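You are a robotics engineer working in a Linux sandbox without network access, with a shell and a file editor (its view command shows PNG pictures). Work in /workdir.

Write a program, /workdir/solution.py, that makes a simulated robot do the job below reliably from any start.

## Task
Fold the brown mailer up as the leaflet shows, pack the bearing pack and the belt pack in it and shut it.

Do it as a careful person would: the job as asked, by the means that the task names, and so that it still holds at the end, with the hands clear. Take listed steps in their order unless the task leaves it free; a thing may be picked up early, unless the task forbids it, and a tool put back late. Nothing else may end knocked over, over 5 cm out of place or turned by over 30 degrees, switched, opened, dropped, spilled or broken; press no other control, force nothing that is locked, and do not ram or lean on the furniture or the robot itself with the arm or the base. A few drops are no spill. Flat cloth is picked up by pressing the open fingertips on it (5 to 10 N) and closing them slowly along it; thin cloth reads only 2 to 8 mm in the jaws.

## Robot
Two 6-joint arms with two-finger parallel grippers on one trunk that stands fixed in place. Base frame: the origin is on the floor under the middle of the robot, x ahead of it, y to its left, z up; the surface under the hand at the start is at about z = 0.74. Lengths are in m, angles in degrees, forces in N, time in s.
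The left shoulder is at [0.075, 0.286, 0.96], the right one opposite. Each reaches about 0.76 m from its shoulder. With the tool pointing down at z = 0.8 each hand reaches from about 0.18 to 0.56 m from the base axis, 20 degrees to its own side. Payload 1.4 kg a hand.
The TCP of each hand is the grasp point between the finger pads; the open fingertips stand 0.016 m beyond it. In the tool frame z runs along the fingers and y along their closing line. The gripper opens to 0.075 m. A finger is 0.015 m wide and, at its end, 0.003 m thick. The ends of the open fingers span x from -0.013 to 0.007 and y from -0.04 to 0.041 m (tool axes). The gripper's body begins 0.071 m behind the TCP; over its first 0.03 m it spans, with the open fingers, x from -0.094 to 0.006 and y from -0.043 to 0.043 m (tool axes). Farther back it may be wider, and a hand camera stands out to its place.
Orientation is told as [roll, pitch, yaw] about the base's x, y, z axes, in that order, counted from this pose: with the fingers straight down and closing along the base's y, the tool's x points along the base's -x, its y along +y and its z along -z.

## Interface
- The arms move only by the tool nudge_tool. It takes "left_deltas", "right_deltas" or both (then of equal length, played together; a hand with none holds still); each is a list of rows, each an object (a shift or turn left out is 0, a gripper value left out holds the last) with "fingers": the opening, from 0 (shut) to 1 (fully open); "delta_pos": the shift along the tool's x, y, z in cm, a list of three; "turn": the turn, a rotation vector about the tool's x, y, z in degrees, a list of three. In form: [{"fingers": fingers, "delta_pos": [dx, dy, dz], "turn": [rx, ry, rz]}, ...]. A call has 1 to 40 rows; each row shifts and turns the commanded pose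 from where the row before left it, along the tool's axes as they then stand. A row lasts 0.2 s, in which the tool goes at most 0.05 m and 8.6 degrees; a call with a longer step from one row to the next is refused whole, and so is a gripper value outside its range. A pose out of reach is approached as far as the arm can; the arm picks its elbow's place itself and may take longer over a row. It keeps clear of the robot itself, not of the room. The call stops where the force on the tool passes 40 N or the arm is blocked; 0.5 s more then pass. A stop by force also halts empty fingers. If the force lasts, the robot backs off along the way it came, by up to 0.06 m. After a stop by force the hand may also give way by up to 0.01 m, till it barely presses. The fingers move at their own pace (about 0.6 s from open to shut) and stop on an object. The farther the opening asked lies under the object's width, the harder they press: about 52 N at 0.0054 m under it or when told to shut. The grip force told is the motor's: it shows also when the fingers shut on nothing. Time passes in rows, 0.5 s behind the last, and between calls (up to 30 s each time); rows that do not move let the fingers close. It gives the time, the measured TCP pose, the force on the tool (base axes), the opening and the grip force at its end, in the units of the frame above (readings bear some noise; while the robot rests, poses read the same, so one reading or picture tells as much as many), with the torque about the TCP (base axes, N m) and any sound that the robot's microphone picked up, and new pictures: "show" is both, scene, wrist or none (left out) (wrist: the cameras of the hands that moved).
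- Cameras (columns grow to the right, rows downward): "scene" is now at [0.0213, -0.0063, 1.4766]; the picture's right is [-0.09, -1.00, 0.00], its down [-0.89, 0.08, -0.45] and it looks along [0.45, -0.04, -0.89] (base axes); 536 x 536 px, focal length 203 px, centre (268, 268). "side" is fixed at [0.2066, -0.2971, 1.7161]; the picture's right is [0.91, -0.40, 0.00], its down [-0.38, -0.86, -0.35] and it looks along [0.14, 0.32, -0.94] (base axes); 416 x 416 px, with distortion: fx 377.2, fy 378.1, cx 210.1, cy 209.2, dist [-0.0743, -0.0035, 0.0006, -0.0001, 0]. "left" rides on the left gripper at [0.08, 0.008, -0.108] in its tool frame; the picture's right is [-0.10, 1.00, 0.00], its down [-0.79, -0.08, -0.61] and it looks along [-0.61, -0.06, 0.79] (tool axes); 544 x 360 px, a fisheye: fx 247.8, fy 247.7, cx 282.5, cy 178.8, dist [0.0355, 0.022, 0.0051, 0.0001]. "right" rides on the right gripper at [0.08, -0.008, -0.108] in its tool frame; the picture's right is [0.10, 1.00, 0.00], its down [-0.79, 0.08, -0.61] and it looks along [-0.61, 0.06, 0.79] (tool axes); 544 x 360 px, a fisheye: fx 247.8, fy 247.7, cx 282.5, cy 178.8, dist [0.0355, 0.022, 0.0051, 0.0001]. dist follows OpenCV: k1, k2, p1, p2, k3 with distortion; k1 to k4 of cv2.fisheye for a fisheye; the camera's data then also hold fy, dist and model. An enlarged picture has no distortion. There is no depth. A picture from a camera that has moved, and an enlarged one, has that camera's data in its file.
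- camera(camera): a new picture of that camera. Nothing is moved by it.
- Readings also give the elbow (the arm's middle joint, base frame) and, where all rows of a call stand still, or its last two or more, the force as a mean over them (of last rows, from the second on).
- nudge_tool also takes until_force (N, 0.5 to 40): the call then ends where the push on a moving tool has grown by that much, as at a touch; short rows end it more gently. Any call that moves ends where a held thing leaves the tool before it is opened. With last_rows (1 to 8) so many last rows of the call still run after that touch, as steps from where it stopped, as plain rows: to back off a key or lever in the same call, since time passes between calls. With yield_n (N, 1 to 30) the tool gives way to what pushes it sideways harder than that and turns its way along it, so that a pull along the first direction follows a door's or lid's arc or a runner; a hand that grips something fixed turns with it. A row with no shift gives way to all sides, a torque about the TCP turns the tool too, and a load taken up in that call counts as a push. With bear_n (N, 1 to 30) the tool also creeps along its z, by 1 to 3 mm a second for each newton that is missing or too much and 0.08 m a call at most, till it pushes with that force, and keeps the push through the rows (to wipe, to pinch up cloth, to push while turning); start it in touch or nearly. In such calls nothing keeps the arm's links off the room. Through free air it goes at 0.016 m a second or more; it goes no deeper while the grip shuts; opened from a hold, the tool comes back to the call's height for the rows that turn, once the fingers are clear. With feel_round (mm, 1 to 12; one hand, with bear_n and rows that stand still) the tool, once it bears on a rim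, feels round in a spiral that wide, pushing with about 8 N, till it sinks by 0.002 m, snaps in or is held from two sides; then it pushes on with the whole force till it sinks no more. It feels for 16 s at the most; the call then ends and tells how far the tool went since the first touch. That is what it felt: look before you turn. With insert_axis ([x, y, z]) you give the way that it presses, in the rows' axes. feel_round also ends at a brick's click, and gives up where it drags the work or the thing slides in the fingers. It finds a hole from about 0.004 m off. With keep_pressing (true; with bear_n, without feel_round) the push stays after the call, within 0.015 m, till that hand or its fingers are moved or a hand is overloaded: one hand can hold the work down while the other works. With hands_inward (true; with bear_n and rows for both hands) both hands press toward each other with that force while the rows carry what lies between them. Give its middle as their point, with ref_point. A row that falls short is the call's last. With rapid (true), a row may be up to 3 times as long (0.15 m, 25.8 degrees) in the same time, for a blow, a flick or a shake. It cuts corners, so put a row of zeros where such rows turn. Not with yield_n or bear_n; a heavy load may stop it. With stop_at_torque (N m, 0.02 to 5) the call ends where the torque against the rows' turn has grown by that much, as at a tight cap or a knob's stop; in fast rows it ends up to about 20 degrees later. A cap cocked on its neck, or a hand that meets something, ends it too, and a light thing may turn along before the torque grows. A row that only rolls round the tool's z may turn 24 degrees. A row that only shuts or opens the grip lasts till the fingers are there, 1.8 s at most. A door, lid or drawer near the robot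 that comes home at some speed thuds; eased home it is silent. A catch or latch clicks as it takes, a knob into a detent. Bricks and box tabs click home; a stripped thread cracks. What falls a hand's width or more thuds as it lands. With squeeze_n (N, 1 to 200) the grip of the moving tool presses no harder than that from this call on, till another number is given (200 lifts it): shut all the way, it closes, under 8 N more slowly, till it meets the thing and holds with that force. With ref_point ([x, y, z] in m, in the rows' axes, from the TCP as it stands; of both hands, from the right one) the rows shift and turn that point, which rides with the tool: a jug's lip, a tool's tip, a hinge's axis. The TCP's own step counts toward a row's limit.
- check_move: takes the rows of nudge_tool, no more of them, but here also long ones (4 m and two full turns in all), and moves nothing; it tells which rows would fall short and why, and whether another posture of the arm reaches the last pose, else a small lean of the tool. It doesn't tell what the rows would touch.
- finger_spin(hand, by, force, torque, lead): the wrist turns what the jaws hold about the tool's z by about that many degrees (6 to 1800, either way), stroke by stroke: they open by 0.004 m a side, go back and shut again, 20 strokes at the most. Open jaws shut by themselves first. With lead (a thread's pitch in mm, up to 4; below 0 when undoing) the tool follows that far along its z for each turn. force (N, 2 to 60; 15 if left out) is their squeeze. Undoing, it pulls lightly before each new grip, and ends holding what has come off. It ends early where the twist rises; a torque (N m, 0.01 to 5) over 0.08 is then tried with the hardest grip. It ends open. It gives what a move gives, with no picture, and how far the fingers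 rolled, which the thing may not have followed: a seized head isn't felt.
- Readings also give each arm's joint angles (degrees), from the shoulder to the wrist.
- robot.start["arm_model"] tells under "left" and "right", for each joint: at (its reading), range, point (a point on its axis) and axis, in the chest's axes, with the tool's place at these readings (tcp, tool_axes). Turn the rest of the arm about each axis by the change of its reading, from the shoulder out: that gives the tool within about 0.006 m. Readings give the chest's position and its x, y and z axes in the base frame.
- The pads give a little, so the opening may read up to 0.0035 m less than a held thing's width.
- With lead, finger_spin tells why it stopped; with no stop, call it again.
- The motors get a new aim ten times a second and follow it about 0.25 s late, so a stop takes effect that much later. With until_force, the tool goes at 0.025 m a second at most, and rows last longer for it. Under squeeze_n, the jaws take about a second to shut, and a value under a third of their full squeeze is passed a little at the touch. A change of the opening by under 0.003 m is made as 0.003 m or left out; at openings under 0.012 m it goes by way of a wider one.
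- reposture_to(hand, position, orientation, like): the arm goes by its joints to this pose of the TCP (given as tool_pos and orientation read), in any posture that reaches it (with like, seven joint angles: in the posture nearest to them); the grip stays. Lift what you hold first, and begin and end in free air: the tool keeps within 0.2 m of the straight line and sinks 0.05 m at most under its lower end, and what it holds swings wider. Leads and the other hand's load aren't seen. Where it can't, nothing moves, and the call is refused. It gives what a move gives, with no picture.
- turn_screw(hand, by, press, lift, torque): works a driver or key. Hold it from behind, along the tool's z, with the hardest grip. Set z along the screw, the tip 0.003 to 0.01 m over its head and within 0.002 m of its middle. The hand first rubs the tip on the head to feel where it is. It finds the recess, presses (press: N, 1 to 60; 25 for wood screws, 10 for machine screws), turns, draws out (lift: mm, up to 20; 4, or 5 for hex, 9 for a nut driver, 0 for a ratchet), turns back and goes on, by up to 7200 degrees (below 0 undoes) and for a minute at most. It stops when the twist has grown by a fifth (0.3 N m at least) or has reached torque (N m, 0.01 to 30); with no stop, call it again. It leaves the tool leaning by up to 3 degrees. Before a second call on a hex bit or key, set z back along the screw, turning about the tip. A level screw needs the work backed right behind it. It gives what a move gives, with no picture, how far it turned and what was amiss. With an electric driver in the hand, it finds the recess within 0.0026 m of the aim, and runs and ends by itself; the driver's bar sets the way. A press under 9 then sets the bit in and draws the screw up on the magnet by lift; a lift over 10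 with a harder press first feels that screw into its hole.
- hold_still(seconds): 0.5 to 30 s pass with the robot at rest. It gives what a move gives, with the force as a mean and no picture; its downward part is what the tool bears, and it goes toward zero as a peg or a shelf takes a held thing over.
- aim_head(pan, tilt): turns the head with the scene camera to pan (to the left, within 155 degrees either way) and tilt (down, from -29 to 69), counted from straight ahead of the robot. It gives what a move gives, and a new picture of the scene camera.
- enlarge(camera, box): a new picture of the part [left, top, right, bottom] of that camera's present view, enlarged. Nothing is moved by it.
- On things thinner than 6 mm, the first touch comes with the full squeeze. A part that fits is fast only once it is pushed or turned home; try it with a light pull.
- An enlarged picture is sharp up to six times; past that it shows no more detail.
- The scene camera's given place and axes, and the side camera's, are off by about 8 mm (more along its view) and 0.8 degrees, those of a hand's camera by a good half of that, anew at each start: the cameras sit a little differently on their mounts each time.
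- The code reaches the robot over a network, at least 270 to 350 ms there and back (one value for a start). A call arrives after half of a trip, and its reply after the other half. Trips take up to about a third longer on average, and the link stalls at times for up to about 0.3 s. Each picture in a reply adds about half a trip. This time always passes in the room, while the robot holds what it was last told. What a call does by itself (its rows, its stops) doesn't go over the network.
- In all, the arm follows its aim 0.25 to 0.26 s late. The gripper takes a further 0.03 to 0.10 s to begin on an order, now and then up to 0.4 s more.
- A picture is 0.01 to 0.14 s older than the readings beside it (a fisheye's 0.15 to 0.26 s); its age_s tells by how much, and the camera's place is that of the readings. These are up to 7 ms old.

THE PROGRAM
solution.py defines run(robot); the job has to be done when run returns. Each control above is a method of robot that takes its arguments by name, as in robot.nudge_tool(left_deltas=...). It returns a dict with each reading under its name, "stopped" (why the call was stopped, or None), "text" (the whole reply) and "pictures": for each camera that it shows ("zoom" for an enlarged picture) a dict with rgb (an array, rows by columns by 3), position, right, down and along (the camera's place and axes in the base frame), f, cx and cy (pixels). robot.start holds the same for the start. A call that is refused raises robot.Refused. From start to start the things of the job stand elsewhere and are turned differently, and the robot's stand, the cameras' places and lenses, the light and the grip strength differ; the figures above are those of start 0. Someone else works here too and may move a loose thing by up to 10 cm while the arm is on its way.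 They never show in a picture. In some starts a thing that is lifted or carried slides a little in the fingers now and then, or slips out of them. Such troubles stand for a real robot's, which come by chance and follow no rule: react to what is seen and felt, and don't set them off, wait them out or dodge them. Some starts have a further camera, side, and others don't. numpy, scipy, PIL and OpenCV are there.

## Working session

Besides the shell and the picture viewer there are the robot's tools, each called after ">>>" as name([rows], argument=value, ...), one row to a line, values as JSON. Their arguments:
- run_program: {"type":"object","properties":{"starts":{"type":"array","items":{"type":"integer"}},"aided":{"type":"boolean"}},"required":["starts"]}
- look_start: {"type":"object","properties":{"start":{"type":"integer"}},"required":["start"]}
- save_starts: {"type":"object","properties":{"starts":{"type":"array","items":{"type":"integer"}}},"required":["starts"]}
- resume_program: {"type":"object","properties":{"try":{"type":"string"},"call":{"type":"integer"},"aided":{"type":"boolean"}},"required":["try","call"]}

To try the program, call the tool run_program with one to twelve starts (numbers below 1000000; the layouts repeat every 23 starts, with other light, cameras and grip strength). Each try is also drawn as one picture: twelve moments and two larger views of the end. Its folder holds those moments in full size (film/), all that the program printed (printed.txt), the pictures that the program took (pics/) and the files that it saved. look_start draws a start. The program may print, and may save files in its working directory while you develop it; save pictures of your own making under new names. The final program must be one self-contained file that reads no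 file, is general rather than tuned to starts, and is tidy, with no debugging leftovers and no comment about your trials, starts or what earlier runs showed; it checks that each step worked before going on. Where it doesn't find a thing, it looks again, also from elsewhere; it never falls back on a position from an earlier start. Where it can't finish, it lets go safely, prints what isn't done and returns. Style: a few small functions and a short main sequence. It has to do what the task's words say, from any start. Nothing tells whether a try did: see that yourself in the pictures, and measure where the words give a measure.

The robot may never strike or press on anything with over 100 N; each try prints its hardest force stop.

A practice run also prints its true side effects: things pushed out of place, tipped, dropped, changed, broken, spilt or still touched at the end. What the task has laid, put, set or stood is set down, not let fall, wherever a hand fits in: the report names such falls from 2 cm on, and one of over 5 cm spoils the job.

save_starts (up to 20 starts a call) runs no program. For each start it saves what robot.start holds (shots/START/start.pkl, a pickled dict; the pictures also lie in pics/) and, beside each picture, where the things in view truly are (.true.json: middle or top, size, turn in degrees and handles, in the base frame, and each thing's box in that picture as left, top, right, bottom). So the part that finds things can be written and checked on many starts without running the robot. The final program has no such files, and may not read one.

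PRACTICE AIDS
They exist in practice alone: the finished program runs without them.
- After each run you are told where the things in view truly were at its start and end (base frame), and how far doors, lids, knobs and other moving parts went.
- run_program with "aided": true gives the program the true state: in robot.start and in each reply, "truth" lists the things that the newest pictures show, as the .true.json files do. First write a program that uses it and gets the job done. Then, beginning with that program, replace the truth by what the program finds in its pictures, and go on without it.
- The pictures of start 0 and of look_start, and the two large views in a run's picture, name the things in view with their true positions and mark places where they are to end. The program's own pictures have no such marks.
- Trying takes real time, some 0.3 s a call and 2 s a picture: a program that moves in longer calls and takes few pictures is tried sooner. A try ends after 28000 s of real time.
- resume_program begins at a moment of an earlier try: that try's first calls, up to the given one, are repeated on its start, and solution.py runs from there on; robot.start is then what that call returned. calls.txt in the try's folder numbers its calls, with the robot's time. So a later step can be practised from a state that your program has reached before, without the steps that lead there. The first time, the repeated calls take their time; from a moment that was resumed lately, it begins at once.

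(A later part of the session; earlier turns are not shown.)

View /workdir/runs/081_start1/film.png

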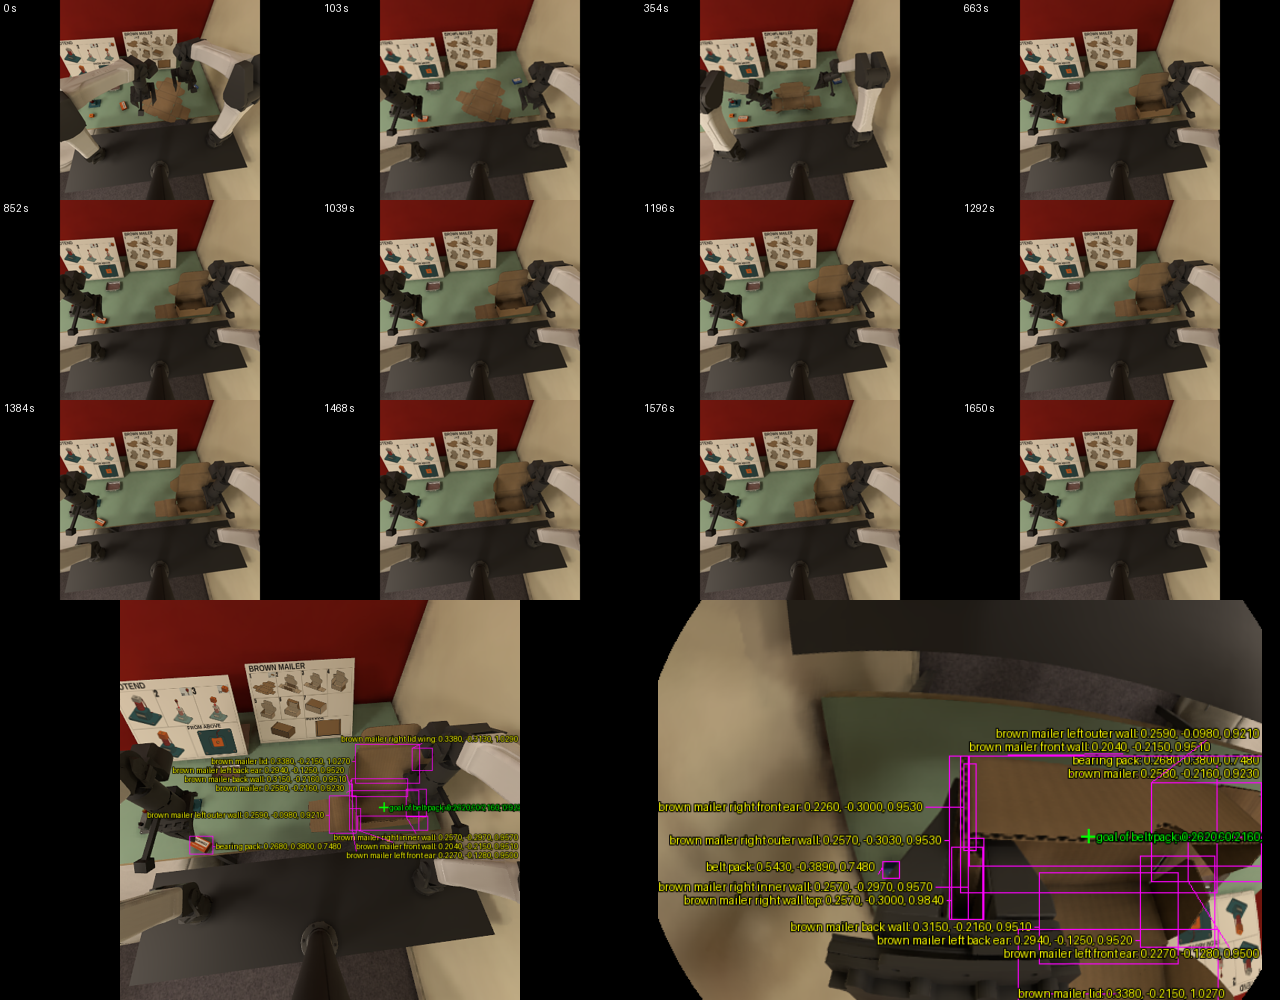

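```bash
cd /workdir && for s in 1 4 6; do ls -l --time-style=full-iso runs/081_start$s | awk '{print $7, $9}' | cut -c1-8,19- | tr '\n' ' '; echo; ls runs/081_start$s/pics | grep -c png; done; nproc; cut -c1-200 runs/081_start4/log.txt | grep -v "^  \[" | grep -v "^== checkpoint pre" | head -120
```

```text
  00:00:00 calls.txt 15:33:53 ck_cal.pkl 15:36:31 ck_j0.pkl 15:37:30 ck_j1.pkl 15:39:58 ck_j2.pkl 15:40:57 ck_j3.pkl 15:43:04 ck_j4.pkl 15:45:50 ck_j5.pkl 15:48:30 ck_j6.pkl 15:49:45 ck_j7.pkl 15:35:37 ck_pre0.pkl 15:36:31 ck_pre1.pkl 15:38:56 ck_pre2.pkl 15:39:59 ck_pre3.pkl 15:41:46 ck_pre4.pkl 15:43:04 ck_pre5.pkl 15:45:50 ck_pre6.pkl 15:48:30 ck_pre7.pkl 15:49:45 ck_pre8.pkl 15:35:16 ck_room.pkl 16:52:31 ck_stop.pkl 16:54:07 film 00:00:00 film.png 16:52:37 log.txt 16:52:37 pics 15:32:28 printed.txt 15:32:28 solution.py 16:52:31 truths.pkl 
186
  00:00:00 calls.txt 15:34:06 ck_cal.pkl 15:39:50 ck_j0.pkl 15:40:45 ck_j1.pkl 15:44:04 ck_j2.pkl 15:45:08 ck_j3.pkl 15:47:23 ck_j4.pkl 15:49:58 ck_j5.pkl 15:52:51 ck_j6.pkl 15:54:24 ck_j7.pkl 15:38:54 ck_pre0.pkl 15:39:50 ck_pre1.pkl 15:42:57 ck_pre2.pkl 15:44:04 ck_pre3.pkl 15:46:05 ck_pre4.pkl 15:47:23 ck_pre5.pkl 15:49:58 ck_pre6.pkl 15:52:51 ck_pre7.pkl 16:06:13 ck_pre8.pkl 15:35:27 ck_room.pkl 16:10:08 ck_stop.pkl 16:10:49 film 00:00:00 film.png 16:10:11 log.txt 16:10:11 pics 15:32:26 printed.txt 15:32:25 solution.py 16:10:08 truths.pkl 
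55
  00:00:00 calls.txt 15:33:54 ck_cal.pkl 15:37:14 ck_j0.pkl 15:38:15 ck_j1.pkl 15:57:34 ck_j10.pkl 15:59:44 ck_j11.pkl 16:00:46 ck_j12.pkl 16:11:33 ck_j13.pkl 16:16:58 ck_j14.pkl 15:40:23 ck_j2.pkl 15:41:29 ck_j3.pkl 15:43:44 ck_j4.pkl 15:46:37 ck_j5.pkl 15:49:09 ck_j6.pkl 15:50:34 ck_j7.pkl 15:53:41 ck_j8.pkl 15:55:06 ck_j9.pkl 15:36:16 ck_pre0.pkl 15:37:14 ck_pre1.pkl 15:55:06 ck_pre10.pkl 16:09:04 ck_pre13.pkl 16:11:34 ck_pre14.pkl 16:19:10 ck_pre15.pkl 15:39:24 ck_pre2.pkl 15:40:23 ck_pre3.pkl 15:42:25 ck_pre4.pkl 15:43:44 ck_pre5.pkl 15:46:37 ck_pre6.pkl 15:49:09 ck_pre7.pkl 15:50:34 ck_pre8.pkl 15:53:41 ck_pre9.pkl 15:34:37 ck_room.pkl 16:19:26 ck_stop.pkl 16:20:21 film 00:00:00 film.png 16:19:28 log.txt 16:19:28 pics 15:32:26 printed.txt 15:32:26 solution.py 16:19:26 truths.pkl 
94
2
  ready [419.4 -29.1 744.7] -58 edge 167 inward 2 end -451 {'belt pack': (array([ 390., -309.]), 180), 'bearing pack': (array([450., 252.]), 180)} sightings 10
== checkpoint cal call 31 t 57
  goal [360.3  41.2 744.7] 42 4
  goal [379.   81.9 744.7] 2 12
  pick belt pack 1 18 [ 390.5 -309. ]
  pick bearing pack -1 0 [450.5 252. ]
== checkpoint room call 53 t 112
  goal [360.3  41.2 744.7] 42 4
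  drag -1 (562+25j) (352+237j)
  seen [267.4 113.  744.7] -21.6 
  drag -1 (331+56j) (431+52j)
  seen [342.  104.  744.7] -16.3 
  drag 1 (252+99j) (285-46j)
  seen [356.7   0.6 744.7] -1.5 
  drag -1 (540-64j) (538+113j)
  seen [350.9  95.6 744.7] 18.7 
  drag -1 (251+125j) (247+36j)
  seen [349.5  39.1 744.7] 28.3 
  drag 1 (461-105j) (503-78j)
  seen [370.6  48.5 744.7] 33.3 
  drag -1 (297+215j) (265+191j)
  seen [357.6  39.2 744.7] 37.3 
-- crease the lid crease_lid -1 4
  seen [357.5  38.8 744.7] 37.3 lid=7
== checkpoint j0 call 101 t 252
-- raise the back wall raise_back_wall -1 8
  seen [355.1  35.  744.7] 40.3 lid=13 back=20
== checkpoint j1 call 110 t 284
-- lift the front wall lift_front_wall 1 11
  seen [356.   35.4 744.7] 40.8 front=6
PRINT lift the front wall: the result is not as it should be
-- lift the front wall lift_front_wall 1 12
  seen [357.5  36.3 744.7] 41.1 front=12
PRINT lift the front wall: the result is not as it should be
-- lift the front wall lift_front_wall 1 12
  seen [358.   37.4 744.7] 41.2 front=21
== checkpoint j2 call 143 t 397
-- fold the front wall up fold_front_wall 1 9
  seen [358.4  37.  744.7] 41.3 front=80
== checkpoint j3 call 153 t 433
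  goal [370.3  41.5 744.7] 2 9
  carry
  seen [376.1  43.3 744.7] 2.3 lid=22
-- fold the back wall up fold_back_wall -1 16
  seen [375.4  43.4 744.7] 2.4 lid=17 back=87 front=73
== checkpoint j4 call 170 t 494
-- fold two ears in fold_ears 1 15
  seen [373.9  43.4 744.7] 3.4 lid=18 back=83
  seen [373.9  43.1 744.7] 3.2 back=71 front=80 frontER=85 backER=80
== checkpoint j5 call 187 t 554
-- fold two ears in fold_ears -1 9
  seen [369.6  43.7 744.7] 3.1 lid=17 back=72
  seen [369.9  43.6 744.7] 3.3 frontEL=83 backEL=79
== checkpoint j6 call 204 t 615
-- lift a side flap lift_side_flap 1 13
  seen [365.4  42.8 744.7] 3.8 
  seen [374.4  51.4 744.7] 5.2 outerR=33
== checkpoint j7 call 217 t 651
-- roll a side wall in roll_side_wall 1 16
  seen [371.3  50.8 744.7] 5.9 lid=15 back=73
  !! 227 stopped in row 4 (right hand): the held thing left the tool; the commanded pose is now the measured one ['stopped in row 4 (right hand): the held thing left the tool; the commanded pose is no
  seen [368.4  46.8 744.7] 5.0 back=83 front=87 backER=84 outerR=92 rimR=33 innerR=60
PRINT roll a side wall in: the result is not as it should be
-- roll a side wall in roll_side_wall 1 14
  seen [363.7  45.4 744.7] 5.5 lid=15 back=83
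  seen [360.6  40.9 744.7] 4.3 outerR=94 rimR=37 innerR=64
PRINT roll a side wall in: the result is not as it should be
-- roll a side wall in roll_side_wall 1 11
  seen [356.2  40.8 744.7] 4.7 lid=15 back=82
  seen [356.8  34.8 744.7] 3.1 front=80 backER=78 outerR=15 rimR=40 innerR=65
PRINT roll a side wall in: the result is not as it should be
-- roll a side wall in roll_side_wall 1 9
  seen [355.4  33.8 744.7] 3.2 lid=15 back=81
  seen [357.1  31.6 744.7] 2.8 outerR=14 rimR=33 innerR=56
PRINT roll a side wall in: the result is not as it should be
STOPPED Traceback (most recent call last):
  File "solution.py", line 1793, in full
    persist(cell, JOBS[i:]); save(cell, f'j{i}')
    ~~~~~~~^^^^^^^^^^^^^^^^
  File "solution.py", line 1665, in persist
    raise Failed('it did not work in four attempts')
<run_path>.Failed: it did not work in four attempts

== checkpoint stop call 333 t 942
```

```bash
cd /workdir && cut -c1-200 runs/081_start6/log.txt | grep -v "^== checkpoint pre" | head -150; tail -5 runs/081_start6/calls.txt | cut -c1-200
```

```text
  [3] TRUE [0.454, -0.144, 0.741] -6.0 tilt 0 back=-0
  [4] TRUE back=-0
  [6] TRUE back=-0
  [8] TRUE back=-0
  [10] TRUE back=-0
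  [12] TRUE back=-0
  [14] TRUE back=-0
  [17] TRUE back=-0
  [19] TRUE back=-0
  [21] TRUE back=-0
  [23] TRUE back=-0
  [25] TRUE back=-0
  [27] TRUE back=-0
  ready [ 445.1 -145.2  739. ] -7 edge 274 inward -0 end -479 {'belt pack': (array([ 488., -410.]), 135), 'bearing pack': (array([408., 298.]), 90)} sightings 11
== checkpoint cal call 27 t 51
  goal [359.  -41.4 739. ] -40 4
  goal [379.3  18.5 739. ] -0 9
  goal [439.5  58.2 739. ] -0 3
  pick bearing pack -1 0 [408.5 298.5]
  [29] TRUE 
== checkpoint room call 38 t 80
  goal [359.  -41.4 739. ] -40 4
  drag 1 (461-268j) (311-141j)
  [43] TRUE [0.351, -0.033, 0.742] -26.0 tilt 0 back=0
  [44] TRUE back=0
  [45] TRUE back=0
  seen [342.7 -35.1 739. ] -26.3 
  drag -1 (423+126j) (473+95j)
  [50] TRUE [0.371, -0.041, 0.742] -32.0 tilt 0 back=-0
  seen [362.8 -43.1 739. ] -32.1 
  drag 1 (488-192j) (460-205j)
  [55] TRUE [0.35, -0.05, 0.742] -35.0 tilt 0 back=-0
  seen [342.3 -51.8 739. ] -35.3 
  drag -1 (404+88j) (434+92j)
  [60] TRUE [0.366, -0.044, 0.742] -39.0 tilt 0 back=-0
  seen [358.4 -45.4 739. ] -39.3 
-- crease the lid crease_lid 1 7
  [70] TRUE back=-0 lid=8
  seen [358.5 -45.6 739. ] -39.3 lid=8
== checkpoint j0 call 70 t 172
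-- raise the back wall raise_back_wall 1 7
  [79] TRUE [0.365, -0.042, 0.742] -40.0 tilt 0 back=23 lid=12 tuck=1
  seen [357.3 -43.8 739. ] -40.3 lid=21 back=16
== checkpoint j1 call 79 t 206
-- lift the front wall lift_front_wall -1 12
  [90] TRUE [0.366, -0.043, 0.742] -40.0 tilt 0 back=17 front=14
  seen [358.  -44.7 739. ] -40.7 lid=11 front=12
PRINT lift the front wall: the result is not as it should be
-- lift the front wall lift_front_wall -1 12
  [101] TRUE [0.365, -0.043, 0.742] -41.0 tilt 0 back=16 front=29
  seen [357.7 -45.  739. ] -40.8 front=27
== checkpoint j2 call 101 t 283
-- fold the front wall up fold_front_wall -1 12
  [111] TRUE [0.366, -0.042, 0.742] -41.0 tilt 0 back=17 front=80 lid=12 frontEL=-27 frontER=-27
  seen [358.6 -43.7 739. ] -40.9 front=82
== checkpoint j3 call 111 t 320
  goal [379.3  18.5 739. ] -0 9
  carry
  [118] TRUE [0.394, 0.015, 0.742] 0.0 tilt 0 
  seen [386.4  13.1 739. ] -0.5 lid=6 back=20
-- fold the back wall up fold_back_wall 1 14
  [128] TRUE backEL=-21
  seen [386.   12.8 739. ] -0.4 lid=11 back=87 front=75
== checkpoint j4 call 128 t 382
-- fold two ears in fold_ears 1 14
  [132] TRUE [0.389, 0.014, 0.742] 0.0 tilt 0 back=85 front=88 lid=9
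  seen [381.   11.8 739. ] -0.5 lid=11 back=84
  [145] TRUE [0.389, 0.014, 0.741] 0.0 tilt 0 backER=82 frontER=83
  seen [381.   11.6 739. ] -0.5 back=74 front=80 frontER=84 backER=82
== checkpoint j5 call 145 t 444
-- fold two ears in fold_ears -1 14
  [149] TRUE [0.386, 0.015, 0.742] 0.0 tilt 0 back=74
  seen [378.8  11.9 739. ] -0.8 lid=11 back=74
  [162] TRUE [0.386, 0.015, 0.741] 0.0 tilt 0 backEL=79 frontEL=83
  seen [378.8  12.2 739. ] -0.6 frontEL=90 backEL=83
== checkpoint j6 call 162 t 506
-- lift a side flap lift_side_flap 1 15
  [166] TRUE [0.384, 0.015, 0.742] 0.0 tilt 0 back=72
  seen [376.4  12.2 739. ] -0.3 
  [175] TRUE [0.394, 0.019, 0.741] 1.0 tilt 0 innerR=1 outerR=32 rimR=1
  seen [386.1  16.4 739. ] 0.9 outerR=34
== checkpoint j7 call 175 t 542
-- roll a side wall in roll_side_wall 1 17
  [179] TRUE [0.39, 0.018, 0.742] 1.0 tilt 0 back=73
  seen [382.3  15.5 739. ] 0.8 lid=10 back=74
  !! 192 None ['heard: click, click']
  [198] TRUE [0.392, 0.015, 0.741] 1.0 tilt 0 frontER=89 innerR=97 outerR=90 rimR=82
  seen [384.2  12.6 739. ] 0.8 outerR=90 rimR=81 innerR=99
== checkpoint j8 call 198 t 604
-- lift a side flap lift_side_flap -1 16
  [202] TRUE [0.391, 0.015, 0.742] 1.0 tilt 0 back=88 front=91 backER=89
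  seen [383.4  11.8 739. ] 0.8 
  [211] TRUE [0.395, 0.009, 0.741] 0.0 tilt 0 backEL=81 frontEL=86 innerL=1 outerL=32 rimL=1
  seen [387.1   5.6 739. ] 0.1 outerL=33
== checkpoint j9 call 211 t 639
-- roll a side wall in roll_side_wall -1 17
  [215] TRUE [0.393, 0.01, 0.741] 1.0 tilt 0 back=88
  seen [385.5   7.3 739. ] 0.5 lid=7 back=90
  !! 222 stopped in row 4 (left hand): the held thing left the tool; the commanded pose is now the measured one ['stopped in row 4 (left hand): the held thing left the tool; the commanded pose is now 
  !! 224 None ['heard: click, click']
  [229] TRUE [0.393, 0.017, 0.741] 2.0 tilt 0 backEL=90 frontEL=90 innerL=98 outerL=90 rimL=81 wingL=-1
  seen [385.7  13.9 739. ] 1.6 outerL=90 rimL=81 innerL=99
== checkpoint j10 call 229 t 686
  [230] TRUE 
  belt pack share 0.00
  [231] TRUE 
  [232] TRUE 
  [233] TRUE 
  [234] TRUE 
  [235] TRUE 
  [236] TRUE 
  [238] TRUE back=90 lid=8 tuck=0
-- belt pack reach_berths -1 20
  pick belt pack -1 33 [ 488.  -412.5]
PRINT belt pack: the left hand cannot reach its work
  [242] TRUE 
  seen [385.7  13.9 739. ] 1.6 
  [243] TRUE 
  belt pack share 0.00
  [244] TRUE 
-- belt pack reach_berths -1 20
  pick belt pack -1 33 [ 492.8 -406.2]
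PRINT belt pack: the left hand cannot reach its work
  [248] TRUE 
  seen [385.7  13.9 739. ] 1.6 
  [249] TRUE 
  belt pack share 0.00
  [250] TRUE 
  [251] TRUE 
  [252] TRUE 
  pick belt pack 1 0 [ 467. -393.]
  [255] TRUE 
  [257] TRUE 
-- belt pack reach_berths 1 20
  pick belt pack 1 33 [ 470. -375.]
  [268] TRUE 
  [273] TRUE back=90
  seen [385.6  13.9 739. ] 1.6 
  [280] TRUE [0.4, 0.017, 0.741] 4.0 tilt 0 
  seen [392.1  14.5 739. ] 3.7 
  [281] TRUE 
  belt pack share 0.38
== checkpoint j11 call 281 t 763
  [282] TRUE 
  bearing pack share 0.03
  [283] TRUE 
  [284] TRUE 
  [285] TRUE 
-- bearing pack reach_berths -1 20
  pick bearing pack -1 33 [348.8 374.8]
435 1237.5 s nudge_tool
436 1239.2 s reposture_to
437 1240.2 s reposture_to
438 1240.7 s enlarge
439 1241.7 s enlarge
```

```bash
cd /workdir && cut -c1-200 runs/081_start6/log.txt | tail -n +160 | grep -v "TRUE $"; cat src/65_lid.py
```

```text
-- bearing pack reach_berths -1 20
  pick bearing pack -1 33 [348.8 374.8]
  [293] TRUE back=90
  seen [392.1  14.5 739. ] 3.7 
  [300] TRUE [0.402, 0.016, 0.741] 2.0 tilt 0 
  seen [394.6  12.9 739. ] 1.8 
  bearing pack share 0.64
== checkpoint j12 call 301 t 796
-- fold the tuck flap fold_tuck 1 5
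== checkpoint pre13 call 301 t 796
  [305] TRUE [0.402, 0.016, 0.742] 2.0 tilt 0 back=90 lid=9 tuck=-1
  seen [394.2  12.9 739. ] 1.5 
  [318] TRUE [0.401, 0.016, 0.741] 1.0 tilt 0 
  seen [394.   13.2 739. ] 0.9 lid=8 tuck=24
PRINT fold the tuck flap: the result is not as it should be
-- fold the tuck flap fold_tuck 1 4
== checkpoint pre13 call 318 t 855
  [322] TRUE [0.4, 0.016, 0.742] 1.0 tilt 0 back=90 lid=7 tuck=48
  seen [392.6  13.1 739. ] 0.8 
  [335] TRUE [0.4, 0.017, 0.741] 1.0 tilt 0 
  seen [392.6  14.5 739. ] 0.8 tuck=31
PRINT fold the tuck flap: the result is not as it should be
-- fold the tuck flap fold_tuck 1 4
== checkpoint pre13 call 335 t 914
  [339] TRUE [0.399, 0.017, 0.742] 1.0 tilt 0 back=90 lid=4 tuck=50
  seen [390.7  14.5 739. ] 0.6 
  [352] TRUE [0.399, 0.019, 0.741] 1.0 tilt 0 
  seen [391.7  15.7 739. ] 0.5 tuck=27
PRINT fold the tuck flap: the result is not as it should be
  goal [439.5  58.2 739. ] -0 3
  carry
  [359] TRUE [0.449, 0.06, 0.741] 0.0 tilt 0 lid=2 tuck=52
  seen [440.9  56.  739. ] -0.9 tuck=48
-- fold the tuck flap fold_tuck 1 13
== checkpoint pre13 call 359 t 994
  [363] TRUE [0.446, 0.058, 0.742] 0.0 tilt 0 back=90
  seen [437.5  54.5 739. ] -0.6 
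  [376] TRUE [0.445, 0.06, 0.741] 0.0 tilt 0 tuck=53
  seen [437.4  56.6 739. ] -0.7 tuck=47
== checkpoint j13 call 376 t 1048
-- fold the wings fold_wings 1 16
== checkpoint pre14 call 376 t 1048
  [380] TRUE [0.438, 0.056, 0.741] 0.0 tilt 0 back=90
  seen [430.4  52.9 739. ] -0.4 
  [404] TRUE [0.446, 0.053, 0.741] 0.0 tilt 0 lid=23 tuck=52 wingL=104
  seen [437.8  49.9 739. ] 0.3 lid=25
== checkpoint j14 call 404 t 1156
-- shut the lid shut_lid -1 15
== checkpoint pre15 call 404 t 1156
  [407] TRUE [0.444, 0.053, 0.741] -1.0 tilt 0 back=90 wingR=103
  seen [435.9  49.7 739. ] -0.8 
  [416] TRUE [0.443, 0.054, 0.741] -1.0 tilt 0 front=89 lid=91 tuck=88
  seen [435.1  50.7 739. ] -1.6 lid=110 tuck=90
PRINT shut the lid: the result is not as it should be
-- shut the lid shut_lid -1 16
== checkpoint pre15 call 417 t 1200
  [420] TRUE [0.438, 0.055, 0.741] -3.0 tilt 0 back=91
  seen [430.   51.6 739. ] -3.1 
PRINT shut the lid: the left hand cannot reach its work
  [424] TRUE [0.435, 0.055, 0.741] -4.0 tilt 0 
  seen [427.4  51.5 739. ] -4.3 lid=129 tuck=90
-- shut the lid shut_lid -1 17
== checkpoint pre15 call 424 t 1214
  [427] TRUE [0.432, 0.056, 0.741] -6.0 tilt 0 back=91
  seen [423.7  52.5 739. ] -6.0 
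PRINT shut the lid: the left hand cannot reach its work
  [431] TRUE [0.429, 0.055, 0.741] -7.0 tilt 0 
  seen [421.   51.9 739. ] -7.2 lid=122 tuck=90
-- shut the lid shut_lid -1 18
== checkpoint pre15 call 431 t 1228
  [434] TRUE [0.427, 0.056, 0.741] -8.0 tilt 0 back=91
  seen [418.8  52.7 739. ] -8.5 
PRINT shut the lid: the left hand cannot reach its work
  [438] TRUE [0.423, 0.055, 0.741] -10.0 tilt 0 
  seen [414.8  51.9 739. ] -10.6 lid=121 tuck=90
STOPPED Traceback (most recent call last):
  File "solution.py", line 1793, in full
    persist(cell, JOBS[i:]); save(cell, f'j{i}')
    ~~~~~~~^^^^^^^^^^^^^^^^
  File "solution.py", line 1665, in persist
    raise Failed('it did not work in four attempts')
<run_path>.Failed: it did not work in four attempts

== checkpoint stop call 438 t 1240
# ---------------------------------------------------------------- the lid
# A flap of the lid is given by a point of its crease, the way out from there, the hand's lean, how far from
# the crease it is gripped, and how far it is turned.

Flap = namedtuple('Flap', 'hinge outward lean reach turn')
TUCK, WING = Flap(vec(42, 0, 101.7), Z, 78, 22, 92), Flap(vec(77, 0, 48), X, 69, 27, 100)


def lid_lean(hand):
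    """How far the lid leans forward from upright."""
    return hand.fold('back') + hand.fold('lid') - 90


def at_lid(hand, way, lean=None):
    """A way that is given from the hinge of an upright lid, for the lid as it leans."""
    turn = spin((lid_lean(hand) if lean is None else lean) * X)
    return Way(swung(vec(0, 52.5, 1.5), Y, 58, hand.fold('back')) + turn @ way.tip, turn @ way.tool, turn @ way.force, way.grip)


def at_flap(hand, flap, reach, grip, angle=0, back=0, ahead=0, force=0, lean=None):
    """The fingers on both sides of a flap that is folded by the angle.  They may be drawn back, or set ahead of its plane."""
    turn = spin(angle * np.cross(Y, flap.outward))
    tip = reach * flap.outward - ahead * Y - back * tool(90, flap.lean)[:, 2]
    axes = tool(90, flap.lean - max(tip[0], 0) / 6)
    return at_lid(hand, Way(flap.hinge + turn @ tip, turn @ axes, -force * flap.outward, grip), lean)


def bearing_down(way):
    return way._replace(force=-5 * Z)


def hold_lid(hand):
    """Pinches the lid and its flat wing from the side."""
    hand.fly(at_flap(hand, WING, 70, 60))
    hand.pinch(at_flap(hand, WING, -23, 60))
    hand.move(bearing_down(at_flap(hand, WING, -23, SHUT)))


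def lean_lid(hand, lean):
    """Swings the lid, which the hand holds by a wing's crease."""
    leans = np.linspace(lid_lean(hand), lean, 6)
    hand.move(*[bearing_down(at_flap(hand, WING, -23, SHUT, lean=lean)) for lean in leans], pace=15)
    hand.assume({'lid': lean + 90 - hand.fold('back')})


def let_rise(hand):
    """Opens in front of the lid, so that a wing that was pressed flat on it can rise, and draws back."""
    hand.move(*[at_flap(hand, WING, -23, grip, ahead=max(grip / 2 - 5, 0)) for grip in (SHUT, 25, 50, OPEN, OPEN)],
              at_flap(hand, WING, -15, OPEN, back=88, ahead=28))


def turn_flap(hand, flap, start=0):
    """Turns a flap in the fingers, and lets go of it where it will rest."""
    rest = 0.6 * flap.turn - 12
    hand.fly(at_flap(hand, flap, flap.reach, 50, start, 55))
    hand.pinch(at_flap(hand, flap, flap.reach, 50, start))
    hand.move(*[at_flap(hand, flap, flap.reach, SHUT, angle) for angle in (*np.linspace(start, flap.turn, 10), *np.linspace(flap.turn, rest, 5))])
    hand.move(at_flap(hand, flap, flap.reach, 30, rest), at_flap(hand, flap, flap.reach, 30, rest, 60))


def bend_on(hand, flap, *stages):
    """With the fingers astride the lid, the front one bends a half folded flap on."""
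    hand.move(at_flap(hand, flap, 52, 42, back=50, ahead=5), at_flap(hand, flap, 52, 42, ahead=5))
    hand.move(*[at_flap(hand, flap, reach, grip, ahead=ahead, force=force) for reach, grip, ahead, force in ((24, 42, 5, 0), *stages)], pace=8, braced=True)


def fold_tuck(hand, holder):
    """The lid is held leaning back at first, which spares the wrist of the hand that turns the flap.
    The flap is not pressed flat, as its spring against the front wall is what will keep the lid shut."""
    hold_lid(holder)
    hand.look()
    lean_lid(holder, -12)
    turn_flap(hand, TUCK, hand.fold('tuck'))
    lean_lid(holder, 3)
    bend_on(hand, TUCK, (0, 42, 5, 3.6), (0, 42, 5, 3.6), (24, 42, 5, 0), (45, 42, 5, 0))
    hand.leave(55)
    let_rise(holder)
    holder.park()


def fold_wings(hand, holder):
    """Each hand in turn holds the lid while the other folds a wing.  The last one also bends the lid forward."""
    hold_lid(holder)
    hand.look()
    for worker, other in ((hand, holder), (holder, hand)):
        turn_flap(worker, WING)
        bend_on(worker, WING, (2, 42, 5, 2.6), (-12, 38, 7, 3.2), (-27, 28, 10, 2.9), (-27, 28, 10, 2.9), (-27, SHUT, 0, 2), (-23, SHUT, 0, 0))
        worker.check_grip(2)
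        worker.assume({'wing': WING_REST})
        worker.move(bearing_down(at_flap(worker, WING, -23, SHUT)))
        let_rise(other)
    hand.park()
    lean_lid(holder, 58)
    lean_lid(holder, 22)
    let_rise(holder)
    holder.park()


def shut_lid(hand, helper):
    """One fingertip bends the tuck flap in, till that is past the front wall, while the other leads the lid down.
    The helper keeps the mailer from being pushed away."""
    def on_tuck(lean, angle, tilt, grip, push, clear=0):
        point = vec(0, 0, 101.7) + spin(angle * X) @ vec(0, 2 + clear, 33)
        force = -push * unit(point) - max(lean - 42, 0) / 25 * Y
        return at_lid(hand, with_pad(point - 12 * X, tool(90, 20, tilt), -Y, force, grip), lean)

    def on_lid(lean, tilt, grip, force):
        return with_pad(at_lid(hand, Way(vec(-12, 2, 68), POINTING_DOWN), lean).tip, tool(90, 20, -tilt), Y, -force * Z, grip)

    behind = [Way(vec(*tip), tool(0, 2, 55), grip=50) for tip in ((125, 80, 80), (10, 76, 36), (10, 63, 36))]
    helper.fly(behind[0])
    helper.move(*behind[1:])
    hand.look()
    start = max(lid_lean(hand), 20)
    hand.fly(on_tuck(start, 58, 2, 46, 0, 32))
    hand.move(on_tuck(start, 58, 12, 46, 0, 8), *[on_tuck(*stage) for stage in (
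        (start, 62, 17, 46, 0.5), (start + 3, 76, 25, 47, 2.5), (34, 92, 36, 48, 4), (38, 108, 32, 39, 3.5), (42, 122, 29, 33, 3),
        (55, 122, 29, 33, 2.5), (66, 120, 29, 33, 2))], pace=8, braced=True)
    hand.move(*[on_lid(*stage) for stage in ((70, 22, 38, 1.5), (73, 5, 50, 1.5), (78, 0, 64, 2), (86, 0, 64, 2.5), (92, 0, 64, 5), (92, 0, 64, 5))],
              pace=10, braced=True)
    hand.leave()
    helper.move(*behind[::-1])
    helper.park()


def is_lid_down(cell):
    """A lid that stands ajar shows its front crease as a line across the mailer."""
    view, leans = cell.look(cell.box.origin, 150), np.arange(36, 82, 0.5)
    lines = [[swung(vec(x, 52.5, 59.5), Y, 103, 90 + lean) for x in range(-60, 61, 4)] for lean in leans]
    light = view.sample(view.project(cell.box.point(np.reshape(lines, (-1, 3)))))[2].reshape(len(leans), -1).mean(1)
    return abs(light[4:] - light[:-4]).max() < 0.07
```

```bash
cd /workdir && cat src/70_packs.py
```

```text
# ---------------------------------------------------------------- the packs
# A pack is gripped across its width, with the hand leaning along its length.

LEANS, PACKING_LEAN = (0, 18, 33, 40), 33


def over_pack(lean, height, grip=None):
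    return Way(vec(0, 0, height), tool(90, lean), grip=grip)


def reach_down(lean):
    return lambda hand, helper=None: hand.move(over_pack(lean, 70, OPEN), over_pack(lean, 8))


def grasp_comfort(cell, side, lean, frames):
    """The hand's comfort over some places of a pack.  It is less where the hand leans toward the mailer."""
    camera = flat(frames.origin + side * (100 + 1.5 * lean) * frames.axes[..., 0])
    apart = abs(camera - flat(cell.box.origin)) if cell.box.folds.get('back', 0) > 45 else np.inf
    return np.minimum(comfort(cell, Method(reach_down(lean), side), frames), np.maximum((apart - 150) / 3, ENOUGH - 1))


def grasp_frame(cell, name, side, lean):
    """The pack's frame, turned end for end if that suits the hand better, and the hand's comfort there."""
    frames = [cell.packs[name].changed((0, 0, turn)) for turn in (0, 180)]
    comforts = grasp_comfort(cell, side, lean, stacked(frames))
    return frames[comforts.argmax()], comforts.max()


def find_packs(cell, views, names):
    """Notes where those of the named packs lie that the views show.  Tells whether they showed all."""
    found = {name: sight_pack(views, PACKS[name], cell.box.origin[2]) for name in names}
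    for name in filter(found.get, names):
        cell.packs[name] = found[name]
        cell.table.clear(flat(found[name].origin), 70)
    return all(found.values())


def look_for_pack(cell, name):
    """Looks where a pack lay last, then from the parked hands, then all over the table."""
    def views():
        if name in cell.packs:
            yield cell.look(cell.packs[name].origin, 200)
        yield from map(cell.look_from_hand, SIDES)
        yield from (cell.look(vec(420, y, cell.box.origin[2]), 300) for y in (0, -350, 350))
        for side in SIDES:
            for x, y in ((330, 420), (430, 300), (330, 150)):
                cell.fly({side: [Way(vec(x, -y * side, 980), POINTING_DOWN, grip=OPEN)]})
                yield cell.look_from_hand(side)
            cell.park(side)

    if not any(find_packs(cell, [view], [name]) for view in views()):
        raise Failed(f'the {name} was not found')
    cell.park(*SIDES)


def check_hold(hand, name):
    if abs(hand.arm.opening - PACKS[name].width) > 7:
        raise Failed(f'the {name} is not in the hand')


def pick_up(cell, name, side, lean):
    """Goes over the pack till the hand's camera shows it right below, and lifts it."""
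    for _ in range(4):
        hand = Hand(cell, side, grasp_frame(cell, name, side, lean)[0])
        hand.fly(over_pack(lean, 70, OPEN))
        if not find_packs(cell, [cell.look_from_hand(side)], [name]):
            raise Failed(f'the {name} is not where it was')
        if np.linalg.norm(cell.packs[name].origin - hand.frame.origin) < 25:
            break
    hand = Hand(cell, side, grasp_frame(cell, name, side, lean)[0])
    hand.move(over_pack(lean, 35), over_pack(lean, 20), over_pack(lean, 3), over_pack(lean, 3), pace=12)
    hand.move(over_pack(lean, 3, SHUT), over_pack(lean, 3))
    check_hold(hand, name)
    hand.move(over_pack(lean, 38))


def set_down(hand, name, lean, height):
    """Carries the held pack over the origin of the hand's frame, at a height, and lowers it there."""
    hand.move(over_pack(lean, height), pace=35)
    check_hold(hand, name)
    hand.move(over_pack(lean, 15), over_pack(lean, 2), over_pack(lean, 2), pace=12)
    hand.move(over_pack(lean, 2, PACKS[name].width + 12), over_pack(lean, 2))
    hand.move(over_pack(lean, max(height, 70)))
    hand.park()
    hand.cell.packs[name] = hand.frame


def put_aside(cell, name, route, least=-1000):
    """Moves a pack to a free spot as far as need be from the mailer's route, and turns it handily for packing."""
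    places = flat(GRID[::5, ::5]).ravel()
    others = [abs(places - flat(pack.origin)) - 50 for other, pack in cell.packs.items() if other != name]
    places = places[(np.min([cell.table.room(places), *others], 0) > 50) & (cell.table.depth(places) > 45)]
    places, turns = (part.ravel() for part in np.meshgrid(places, np.exp(1j * np.radians([-70, -35, 0, 35, 70]))))
    worth = np.minimum(abs(places[:, None] - route).min(1), 335) - 0.1 * abs(places - flat(cell.packs[name].origin))
    plans = []
    for side in SIDES:
        frames = frames_at(cell, places, side * turns * (flat(cell.arms[side].shoulder) - places))
        for_packing = grasp_comfort(cell, side, PACKING_LEAN, frames)
        for lean in LEANS:
            ease = np.minimum(np.minimum(for_packing, grasp_comfort(cell, side, lean, frames)), grasp_frame(cell, name, side, lean)[1])
            scores = np.where(ease > ENOUGH + 1, worth + 4 * np.minimum(ease, 10) - lean / 2, -np.inf)
            plans.append((scores.max(), side, lean, frame_of(frames, scores.argmax())))
    score, side, lean, spot = max(plans, key=lambda plan: plan[0])
    if score > least:
        pick_up(cell, name, side, lean)
        hand = Hand(cell, side, spot)
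        hand.fly(over_pack(lean, 38))
        set_down(hand, name, lean, 38)


def make_room(cell, jobs):
    """Puts aside the packs that lie where the flat blank has to go."""
    trial, route = copy.copy(cell), [centre_and_turn(cell.box)[0]]
    trial.packs = {}
    while jobs:
        goal, count = best_place(trial, jobs)
        route.append(centre_and_turn(goal)[0])
        trial.box, jobs = goal.changed(folds={name: fold for job in jobs[:count] for name, fold in job.folds.items()}), jobs[count:]
    for name, pack in list(cell.packs.items()):
        apart = abs(flat(pack.origin) - np.array(route)).min()
        if apart < 295:
            put_aside(cell, name, np.array(route), apart + 20)


def reach_berths(hand, helper):
    hand.move(*[Way(vec(x, 0, height), tool(0, PACKING_LEAN), grip=60) for x in (-30, 30) for height in (5, 85)])


def is_packed(cell, name):
    """Whether a pack's colour is seen inside the mailer."""
    view, pack = cell.look(cell.box.origin, 150), PACKS[name]
    points = cell.box.point([(x, y, CARD + PACK_HEIGHT) for x in range(-76, 77, 2) for y in range(-48, 49, 2)])
    return 4 * pack.is_its_colour(*view.sample(view.project(points))).sum() > 0.15 * pack.length * pack.width


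def stow(cell, jobs):
    """Fetches a pack and lays it in the mailer, carrying it low and round the lid.  Tells whether it lies there."""
    name = jobs[0].name
    if not is_packed(cell, name):
        look_for_pack(cell, name)
        if max(grasp_frame(cell, name, side, PACKING_LEAN)[1] for side in SIDES) < ENOUGH:
            put_aside(cell, name, flat(cell.box.origin[None]))
        side = max(SIDES, key=lambda side: grasp_frame(cell, name, side, PACKING_LEAN)[1])
        bring_within_reach(cell, [jobs[0]._replace(methods=[Method(reach_berths, side)]), *jobs[1:]])
        pick_up(cell, name, side, PACKING_LEAN)
        x, y, _ = cell.box.local(cell.packs[name].origin)
        round_lid = ([(np.sign(x) * 250, 60, 38)] if y > 60 else []) + [(np.sign(x) * 190, -10, 38)]
        ways = [placed(cell.box, side, Way(vec(*point) * (side, 1, 1), tool(0, PACKING_LEAN))) for point in round_lid]
        cell.fly({side: [way for way in ways if cell.arms[side].margin(way) > 2] or [cell.parking(side)]})
        cell.track()
        cell.move(side, cell.arms[side].aim._replace(tip=cell.arms[side].aim.tip * (1, 1, 0) + (cell.box.origin[2] + 85) * Z))
        set_down(Hand(cell, side, Box(cell.box.point((PACKS[name].berth, 0, CARD)), cell.box.heading - 90 * side)), name, PACKING_LEAN, 82)
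        cell.track()
        if not is_packed(cell, name):
            return False
    cell.packs.pop(name, None)
    return True
```

```bash
cd /workdir && cat src/30_vision.py
```

```text
# ---------------------------------------------------------------- pictures

class View:
    """A picture with its camera.  `red` and `blue` are log colour ratios, counted from the table's green."""

    def __init__(self, picture, arm=None):
        self.lens = {key: picture.get(key) for key in ('f', 'fy', 'cx', 'cy', 'dist', 'model')}
        self.told = 1000 * vec(*picture['position']), np.c_[picture['right'], picture['down'], picture['along']]
        self.arm, self.joints, self.hand = arm, arm and arm.joints, arm and arm.as_read
        self.eye, self.axes = self.told
        logs = np.log(cv2.GaussianBlur(picture['rgb'].astype('float32'), (0, 0), 0.7) + 4)
        self.light, red, blue = logs[..., 1], logs[..., 0] - logs[..., 1], logs[..., 2] - logs[..., 1]
        green = (self.light > 3.7) & (red < 0.08) & (red > -0.3) & (blue < -0.08) & (blue > -0.5)
        table = [np.median(part[green]) for part in (red, blue, self.light)] if green.sum() > 500 else (-0.1, -0.3, 4.8)
        self.red, self.blue, self.table_light = red - table[0], blue - table[1], table[2]

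    def correct(self, errors):
        """Sets the camera's true place, from its arm's errors or from its own shift and turn."""
        eye, axes = self.told
        if self.arm:
            (told_tip, told_tool), (tip, true_tool) = self.hand, self.arm.pose(self.joints, errors)
            eye = tip + true_tool @ ((eye - told_tip) @ told_tool + errors[4])
            self.eye, self.axes = eye, true_tool @ spin(errors[5]) @ told_tool.T @ axes
        else:
            self.eye, self.axes = eye + errors[0], spin(errors[1]) @ axes
        return self

    def project(self, points):
        x, y, z = np.moveaxis((points - self.eye) @ self.axes, -1, 0)
        lens = self.lens
        if lens['model'] == 'fisheye':
            radius = np.hypot(x, y) + 1e-9
            angle = np.arctan2(radius, z)
            scale = angle * np.polyval([*lens['dist'][::-1], 1], angle ** 2) / radius
        else:
            scale = 1 / np.maximum(z, 1)
        return np.stack([lens['cx'] + lens['f'] * x * scale, lens['cy'] + (lens['fy'] or lens['f']) * y * scale], -1)

    def sample(self, pixels, *channels):
        where = [pixels[..., 1] - 0.5, pixels[..., 0] - 0.5]
        return [map_coordinates(getattr(self, name), where, order=1, cval=np.nan) for name in channels or ('red', 'blue', 'light')]


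def is_table(red, blue, light):
    return (abs(red) < 0.1) & (abs(blue) < 0.12) & (light > 3.3)


def is_card(red, blue, light):
    return (red > 0.29) & (red < 0.62) & (blue < -0.06) & (blue > -0.42) & (light > 3.2)


CELL = 3
GRID = np.stack(np.meshgrid(np.arange(-100, 900, CELL), np.arange(-900, 800, CELL), indexing='ij'), -1)


def from_above(view, height):
    """The view's colours on a level grid."""
    return view.sample(view.project(np.dstack([GRID, np.full(GRID.shape[:2], height)])))


def search_mailer(view, box, turn=180):
    """The place and heading at which the mailer, folded like `box`, fits the picture best, and the share of it that does."""
    height, middle = box.origin[2] + CARD, box.point(MIDDLE)
    colours = from_above(view, height)
    evidence = is_card(*colours).astype('float32') - is_table(*colours)
    half, best = 100, (0, box)
    for heading in box.heading + np.arange(-turn, turn, 4):
        turned = Box(middle - spin((heading - 90) * Z) @ MIDDLE, heading, box.folds)
        shape = np.zeros((2 * half + 1, 2 * half + 1), 'float32')
        for name, (axes, origin) in turned.frames().items():
            rays = origin + PANELS[name].outline @ axes[:, :2].T - view.eye
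            corners = (view.eye + rays * (height - view.eye[2]) / rays[:, 2:] - middle) / CELL + half
            cv2.fillPoly(shape, [np.round(corners[:, 1::-1]).astype('int32')], 1)
        scores = cv2.filter2D(evidence, -1, 2 * shape - cv2.dilate(shape, np.ones((11, 11))), borderType=cv2.BORDER_CONSTANT)
        spot = np.unravel_index(scores.argmax(), scores.shape)
        if scores[spot] / shape.sum() > best[0]:
            best = scores[spot] / shape.sum(), turned.changed((*GRID[spot] - middle[:2], 0))
    return best


Pack = namedtuple('Pack', 'length width berth is_its_colour')
PACK_HEIGHT = 17
PACKS = {'belt pack': Pack(70, 48, 27, lambda red, blue, light: (blue > 0.4) & (red < 0.05)),
         'bearing pack': Pack(64, 38, -30, lambda red, blue, light: (red > 0.64) & (blue < -0.3))}


def pack_outlines(view, pack, level):
    """Outlines on a level of what has a pack's colour: by itself, and with the pale label and glare next to it."""
    red, blue, light = from_above(view, level)
    own = pack.is_its_colour(red, blue, light).astype('uint8')
    pale = (blue + 0.3 * red > 0.1) & (light > view.table_light - 0.45) & (cv2.dilate(own, np.ones((23, 23))) > 0)
    masks = [cv2.morphologyEx(mask, cv2.MORPH_CLOSE, np.ones((size, size))) for mask, size in ((own, 11), (own | pale, 3))]
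    return [[cv2.convexHull(GRID[c[:, 0, 1], c[:, 0, 0]].astype('float32'))
             for c in cv2.findContours(mask, cv2.RETR_EXTERNAL, cv2.CHAIN_APPROX_NONE)[0] if len(c) > 30] for mask in masks]


def sight_pack(views, pack, height):
    """The frame of what is most like a pack on the table, X along its length.  Its footprint is what its outline
    covers both at its foot and at its top."""
    best, least = None, 22
    ring = np.array([(x * (pack.length / 2 + 25), y * (pack.width / 2 + 25), 0) for x in (-1, -0.5, 0, 0.5, 1) for y in (-1, 1)])
    for view in views:
        for feet, tops in zip(pack_outlines(view, pack, height), pack_outlines(view, pack, height + PACK_HEIGHT)):
            for area, common in (cv2.intersectConvexConvex(foot, top) for foot in feet for top in tops):
                if area > 0.6 * pack.length * pack.width:
                    centre, size, angle = cv2.minAreaRect(common)
                    frame = Box((*centre, height), angle + 90 * (size[0] > size[1]))
                    misfit = (abs(max(size) + 2 - pack.length) + abs(min(size) + 2 - pack.width) + 25 * (1 - area / np.prod(size))
                              + np.linalg.norm(frame.origin - view.eye) / view.lens['f'] * 3)
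                    if misfit < least and is_table(*view.sample(view.project(frame.point(ring)))).mean() > 0.25:
                        best, least = frame, misfit
    return best


Match = namedtuple('Match', 'index face normal pixel')


def edge_points(box, match):
    points, _, faces = box.edges()
    return points[match.index] + faces[match.index] * match.face[:, None]


def match_outline(view, box, reach, is_beyond):
    """Pairs points of the box's silhouette with the steps from card to what lies beyond, within `reach` pixels of them."""
    points, outward, faces = box.edges()
    pixels = view.project(points)
    along = unit(view.project(points + np.cross(outward, faces)) - pixels)
    normal = along[:, ::-1] * (1, -1)
    normal *= np.sign(((view.project(points + outward) - pixels) * normal).sum(1, keepdims=True))
    face = CARD / 2 * np.sign(((view.project(points + faces) - pixels) * normal).sum(1))
    points = points + faces * face[:, None]
    index = np.flatnonzero(np.isinf(box.first_hit(view.eye, points + 3 * outward)) & np.isinf(box.first_hit(view.eye, points + 7 * outward)))
    pixels, normal, offsets = view.project(points[index]), normal[index], np.arange(-reach - 3, reach + 3.1, 0.5)
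    colours = view.sample(pixels[:, None] + normal[:, None] * offsets[:, None])
    red = np.nan_to_num(colours[0])
    step = np.where(is_card(*colours)[:, :-12] & is_beyond(*colours)[:, 12:], red[:, 4:-8] - red[:, 8:-4], 0)
    near = abs(offsets[6:-6] - offsets[6:-6][(step - 0.002 * abs(offsets[6:-6])).argmax(1), None]) < 2.1
    weight = np.maximum(step * near, 0) ** 2
    found = weight.max(1) > 0.08 ** 2
    offset = (weight @ offsets[6:-6])[found] / weight.sum(1)[found] + 0.35
    return Match(index[found], face[index][found], normal[found], pixels[found] + normal[found] * offset[:, None])


def misfit(view, points, match):
    return ((view.project(points) - match.pixel) * match.normal).sum(1)


def sight_blank(view, box):
    """Finds the flat blank's outline in a view whose camera is known only roughly: its points and their pixels."""
    probe, nudge = copy.copy(view), np.zeros(6)

    def residuals(nudge):
        probe.eye, probe.axes = view.eye + nudge[:3], spin(nudge[3:]) @ view.axes
        return np.r_[misfit(probe, points, match), nudge / (15, 15, 15, 4, 4, 4)]

    for reach in (40, 25, 12, 6, 3, 3):
        match = match_outline(probe, box, reach, is_table)
        points = edge_points(box, match)
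        nudge = least_squares(residuals, nudge, loss='cauchy', f_scale=max(0.7, reach / 5)).x
        errors = residuals(nudge)[:-6]
    good = abs(errors) < 1.5
    if good.sum() < 70 or good.mean() < 0.8:
        return None
    keep = np.flatnonzero(good)[::max(1, good.sum() // 90)]
    return box.local(points[keep]), Match(*(part[keep] for part in match))


class Likeness:
    """Scores how well a mailer explains a picture: by the card that it covers, and by the dark lines of its cut edges."""

    def __init__(self, view):
        self.view = view
        lines = cv2.morphologyEx(view.light, cv2.MORPH_BLACKHAT, np.ones((7, 7)))
        self.card = cv2.morphologyEx(((view.red > 0.31) & (view.light > 2.9)).astype('uint8'), cv2.MORPH_CLOSE, np.ones((5, 5))) > 0
        self.table = is_table(view.red, view.blue, view.light) & ~self.card
        self.worth = (1.3 * self.card - 0.7 * self.table - 0.3).astype('float32')
        self.lines = cv2.GaussianBlur(np.clip(4 * lines - 0.5, 0, 1) * self.card, (0, 0), 2)

    def cover(self, box):
        mask = np.zeros(self.card.shape, 'uint8')
        for name, (axes, origin) in box.frames().items():
            corners = np.round(8 * self.view.project(origin + PANELS[name].outline @ axes[:, :2].T) - 4).astype('int32')
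            cv2.fillPoly(mask, [corners], 1, shift=3)
        return mask

    def score(self, box):
        points, outward, _ = (part[IS_CUT] for part in box.edges())
        facing = np.clip(2 * dot(outward, unit(self.view.eye - points)), 0, 1) * (box.first_hit(self.view.eye, points + outward) > 1)
        column, row = np.clip(self.view.project(points), 0, vec(*self.card.shape[::-1]) - 1).astype(int).T
        return cv2.sumElems(self.worth * self.cover(box))[0] + 40 * facing @ self.lines[row, column]

    def flaw(self, box):
        """The share of the mailer's area that is seen to be table, or by which the card is seen to reach beyond it."""
        cover, margin = self.cover(box), np.ones((9, 9))
        blobs = cv2.connectedComponents(self.card.astype('uint8'))[1]
        beyond = np.isin(blobs, blobs[self.card & (cover > 0)]) & (cv2.dilate(cover, margin, iterations=4) > cv2.dilate(cover, margin))
        beyond &= cv2.dilate(self.table.astype('uint8'), margin, iterations=2) > 0
        return ((self.table & (cv2.erode(cover, margin) > 0)).sum() + beyond.sum()) / max(1, cover.sum())


def fit_mailer(view, box, worked, alone):
    """Fits the mailer's place and its folds to a picture; the creases just worked on may have any angle,
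    and the others may have given a little, unless the first are to be fitted alone.  Returns None where the picture belies the fit."""
    def moved(change):
        return box.changed(change[:3], {name: box.folds.get(name, 0) + turn for name, turn in zip(creases, change[3:])})

    def merit(guess):
        return likeness.score(guess) - sum(abs(guess.folds[name] - expected.get(name, 0)) * (1.5 if name in worked else 5) for name in creases)

    likeness, expected = Likeness(view), box.folds
    creases = [name for name in PANELS if (name in worked or name in expected and not alone) and not box.is_settled(name)]
    doubts = [15] * 3 + [1.5 if name == 'front' or 'ear' in name[0] else 15 for name in creases]
    for reaches, stride in (((25, 12), 5), ((8, 4), 3), ((3,), 1.5)):
        for reach in reaches:
            match = match_outline(view, box, reach, lambda red, blue, light: red < 0.25)
            box = moved(least_squares(lambda change: np.r_[misfit(view, edge_points(moved(change), match), match), change / doubts],
                                      np.zeros(len(doubts)), loss='cauchy', f_scale=max(0.7, reach / 5), max_nfev=6).x)
        for name in creases:
            angles = [box.folds[name] + stride * step for step in range(-3, 4)]
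            if stride > 4:
                angles += list(range(-50, 125, 5) if name in worked else expected[name] + np.arange(-30, 21, 5))
            box = max((box.changed(folds={name: angle}) for angle in angles), key=merit)
    return box if likeness.flaw(box) < 0.03 and likeness.card[likeness.cover(box) > 0].mean() > 0.35 else None


ARM_DOUBT = vec([1, 1.5, 1.5], [2.5, 2.5, 2.5], [5, 5, 5], [1, 1, 1], [4, 4, 4], [0.5, 0.5, 0.5])
HEAD_DOUBT = vec([10, 10, 15], [0.9, 0.9, 0.9])


def adjust(sightings, arms, head_errors, table):
    """Fits the arms' and cameras' errors, the table's height and the blank's places to all sightings.
    Each sighting is (box, view, points of the blank, match).  Returns the head's errors and the last box."""
    boxes = list({id(box): box for box, *_ in sightings}.values())
    doubts = np.vstack([HEAD_DOUBT, ARM_DOUBT, ARM_DOUBT, [[60, 60, 20]] * len(boxes)])

    def unpack(values):
        rows = values[1:].reshape(-1, 3) * doubts
        placed = {id(box): Box((*box.origin[:2] + shift[:2], table + 5 * values[0]), box.heading + shift[2])
                  for box, shift in zip(boxes, rows[14:])}
        return {None: rows[:2], arms[RIGHT]: rows[2:8], arms[LEFT]: rows[8:14]}, placed

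    def residuals(values):
        errors, placed = unpack(values)
        return np.concatenate([values] + [
            (0.3 if view.arm else 0.6) * misfit(view.correct(errors[view.arm]), placed[id(box)].point(points), match)
            for box, view, points, match in sightings])

    known = np.vstack([head_errors, arms[RIGHT].errors, arms[LEFT].errors, np.zeros((len(boxes), 3))])
    errors, placed = unpack(least_squares(residuals, np.r_[0, (known / doubts).ravel()], max_nfev=8).x)
    for arm in arms.values():
        arm.errors = errors[arm]
    return errors[None], placed[id(boxes[-1])]
```

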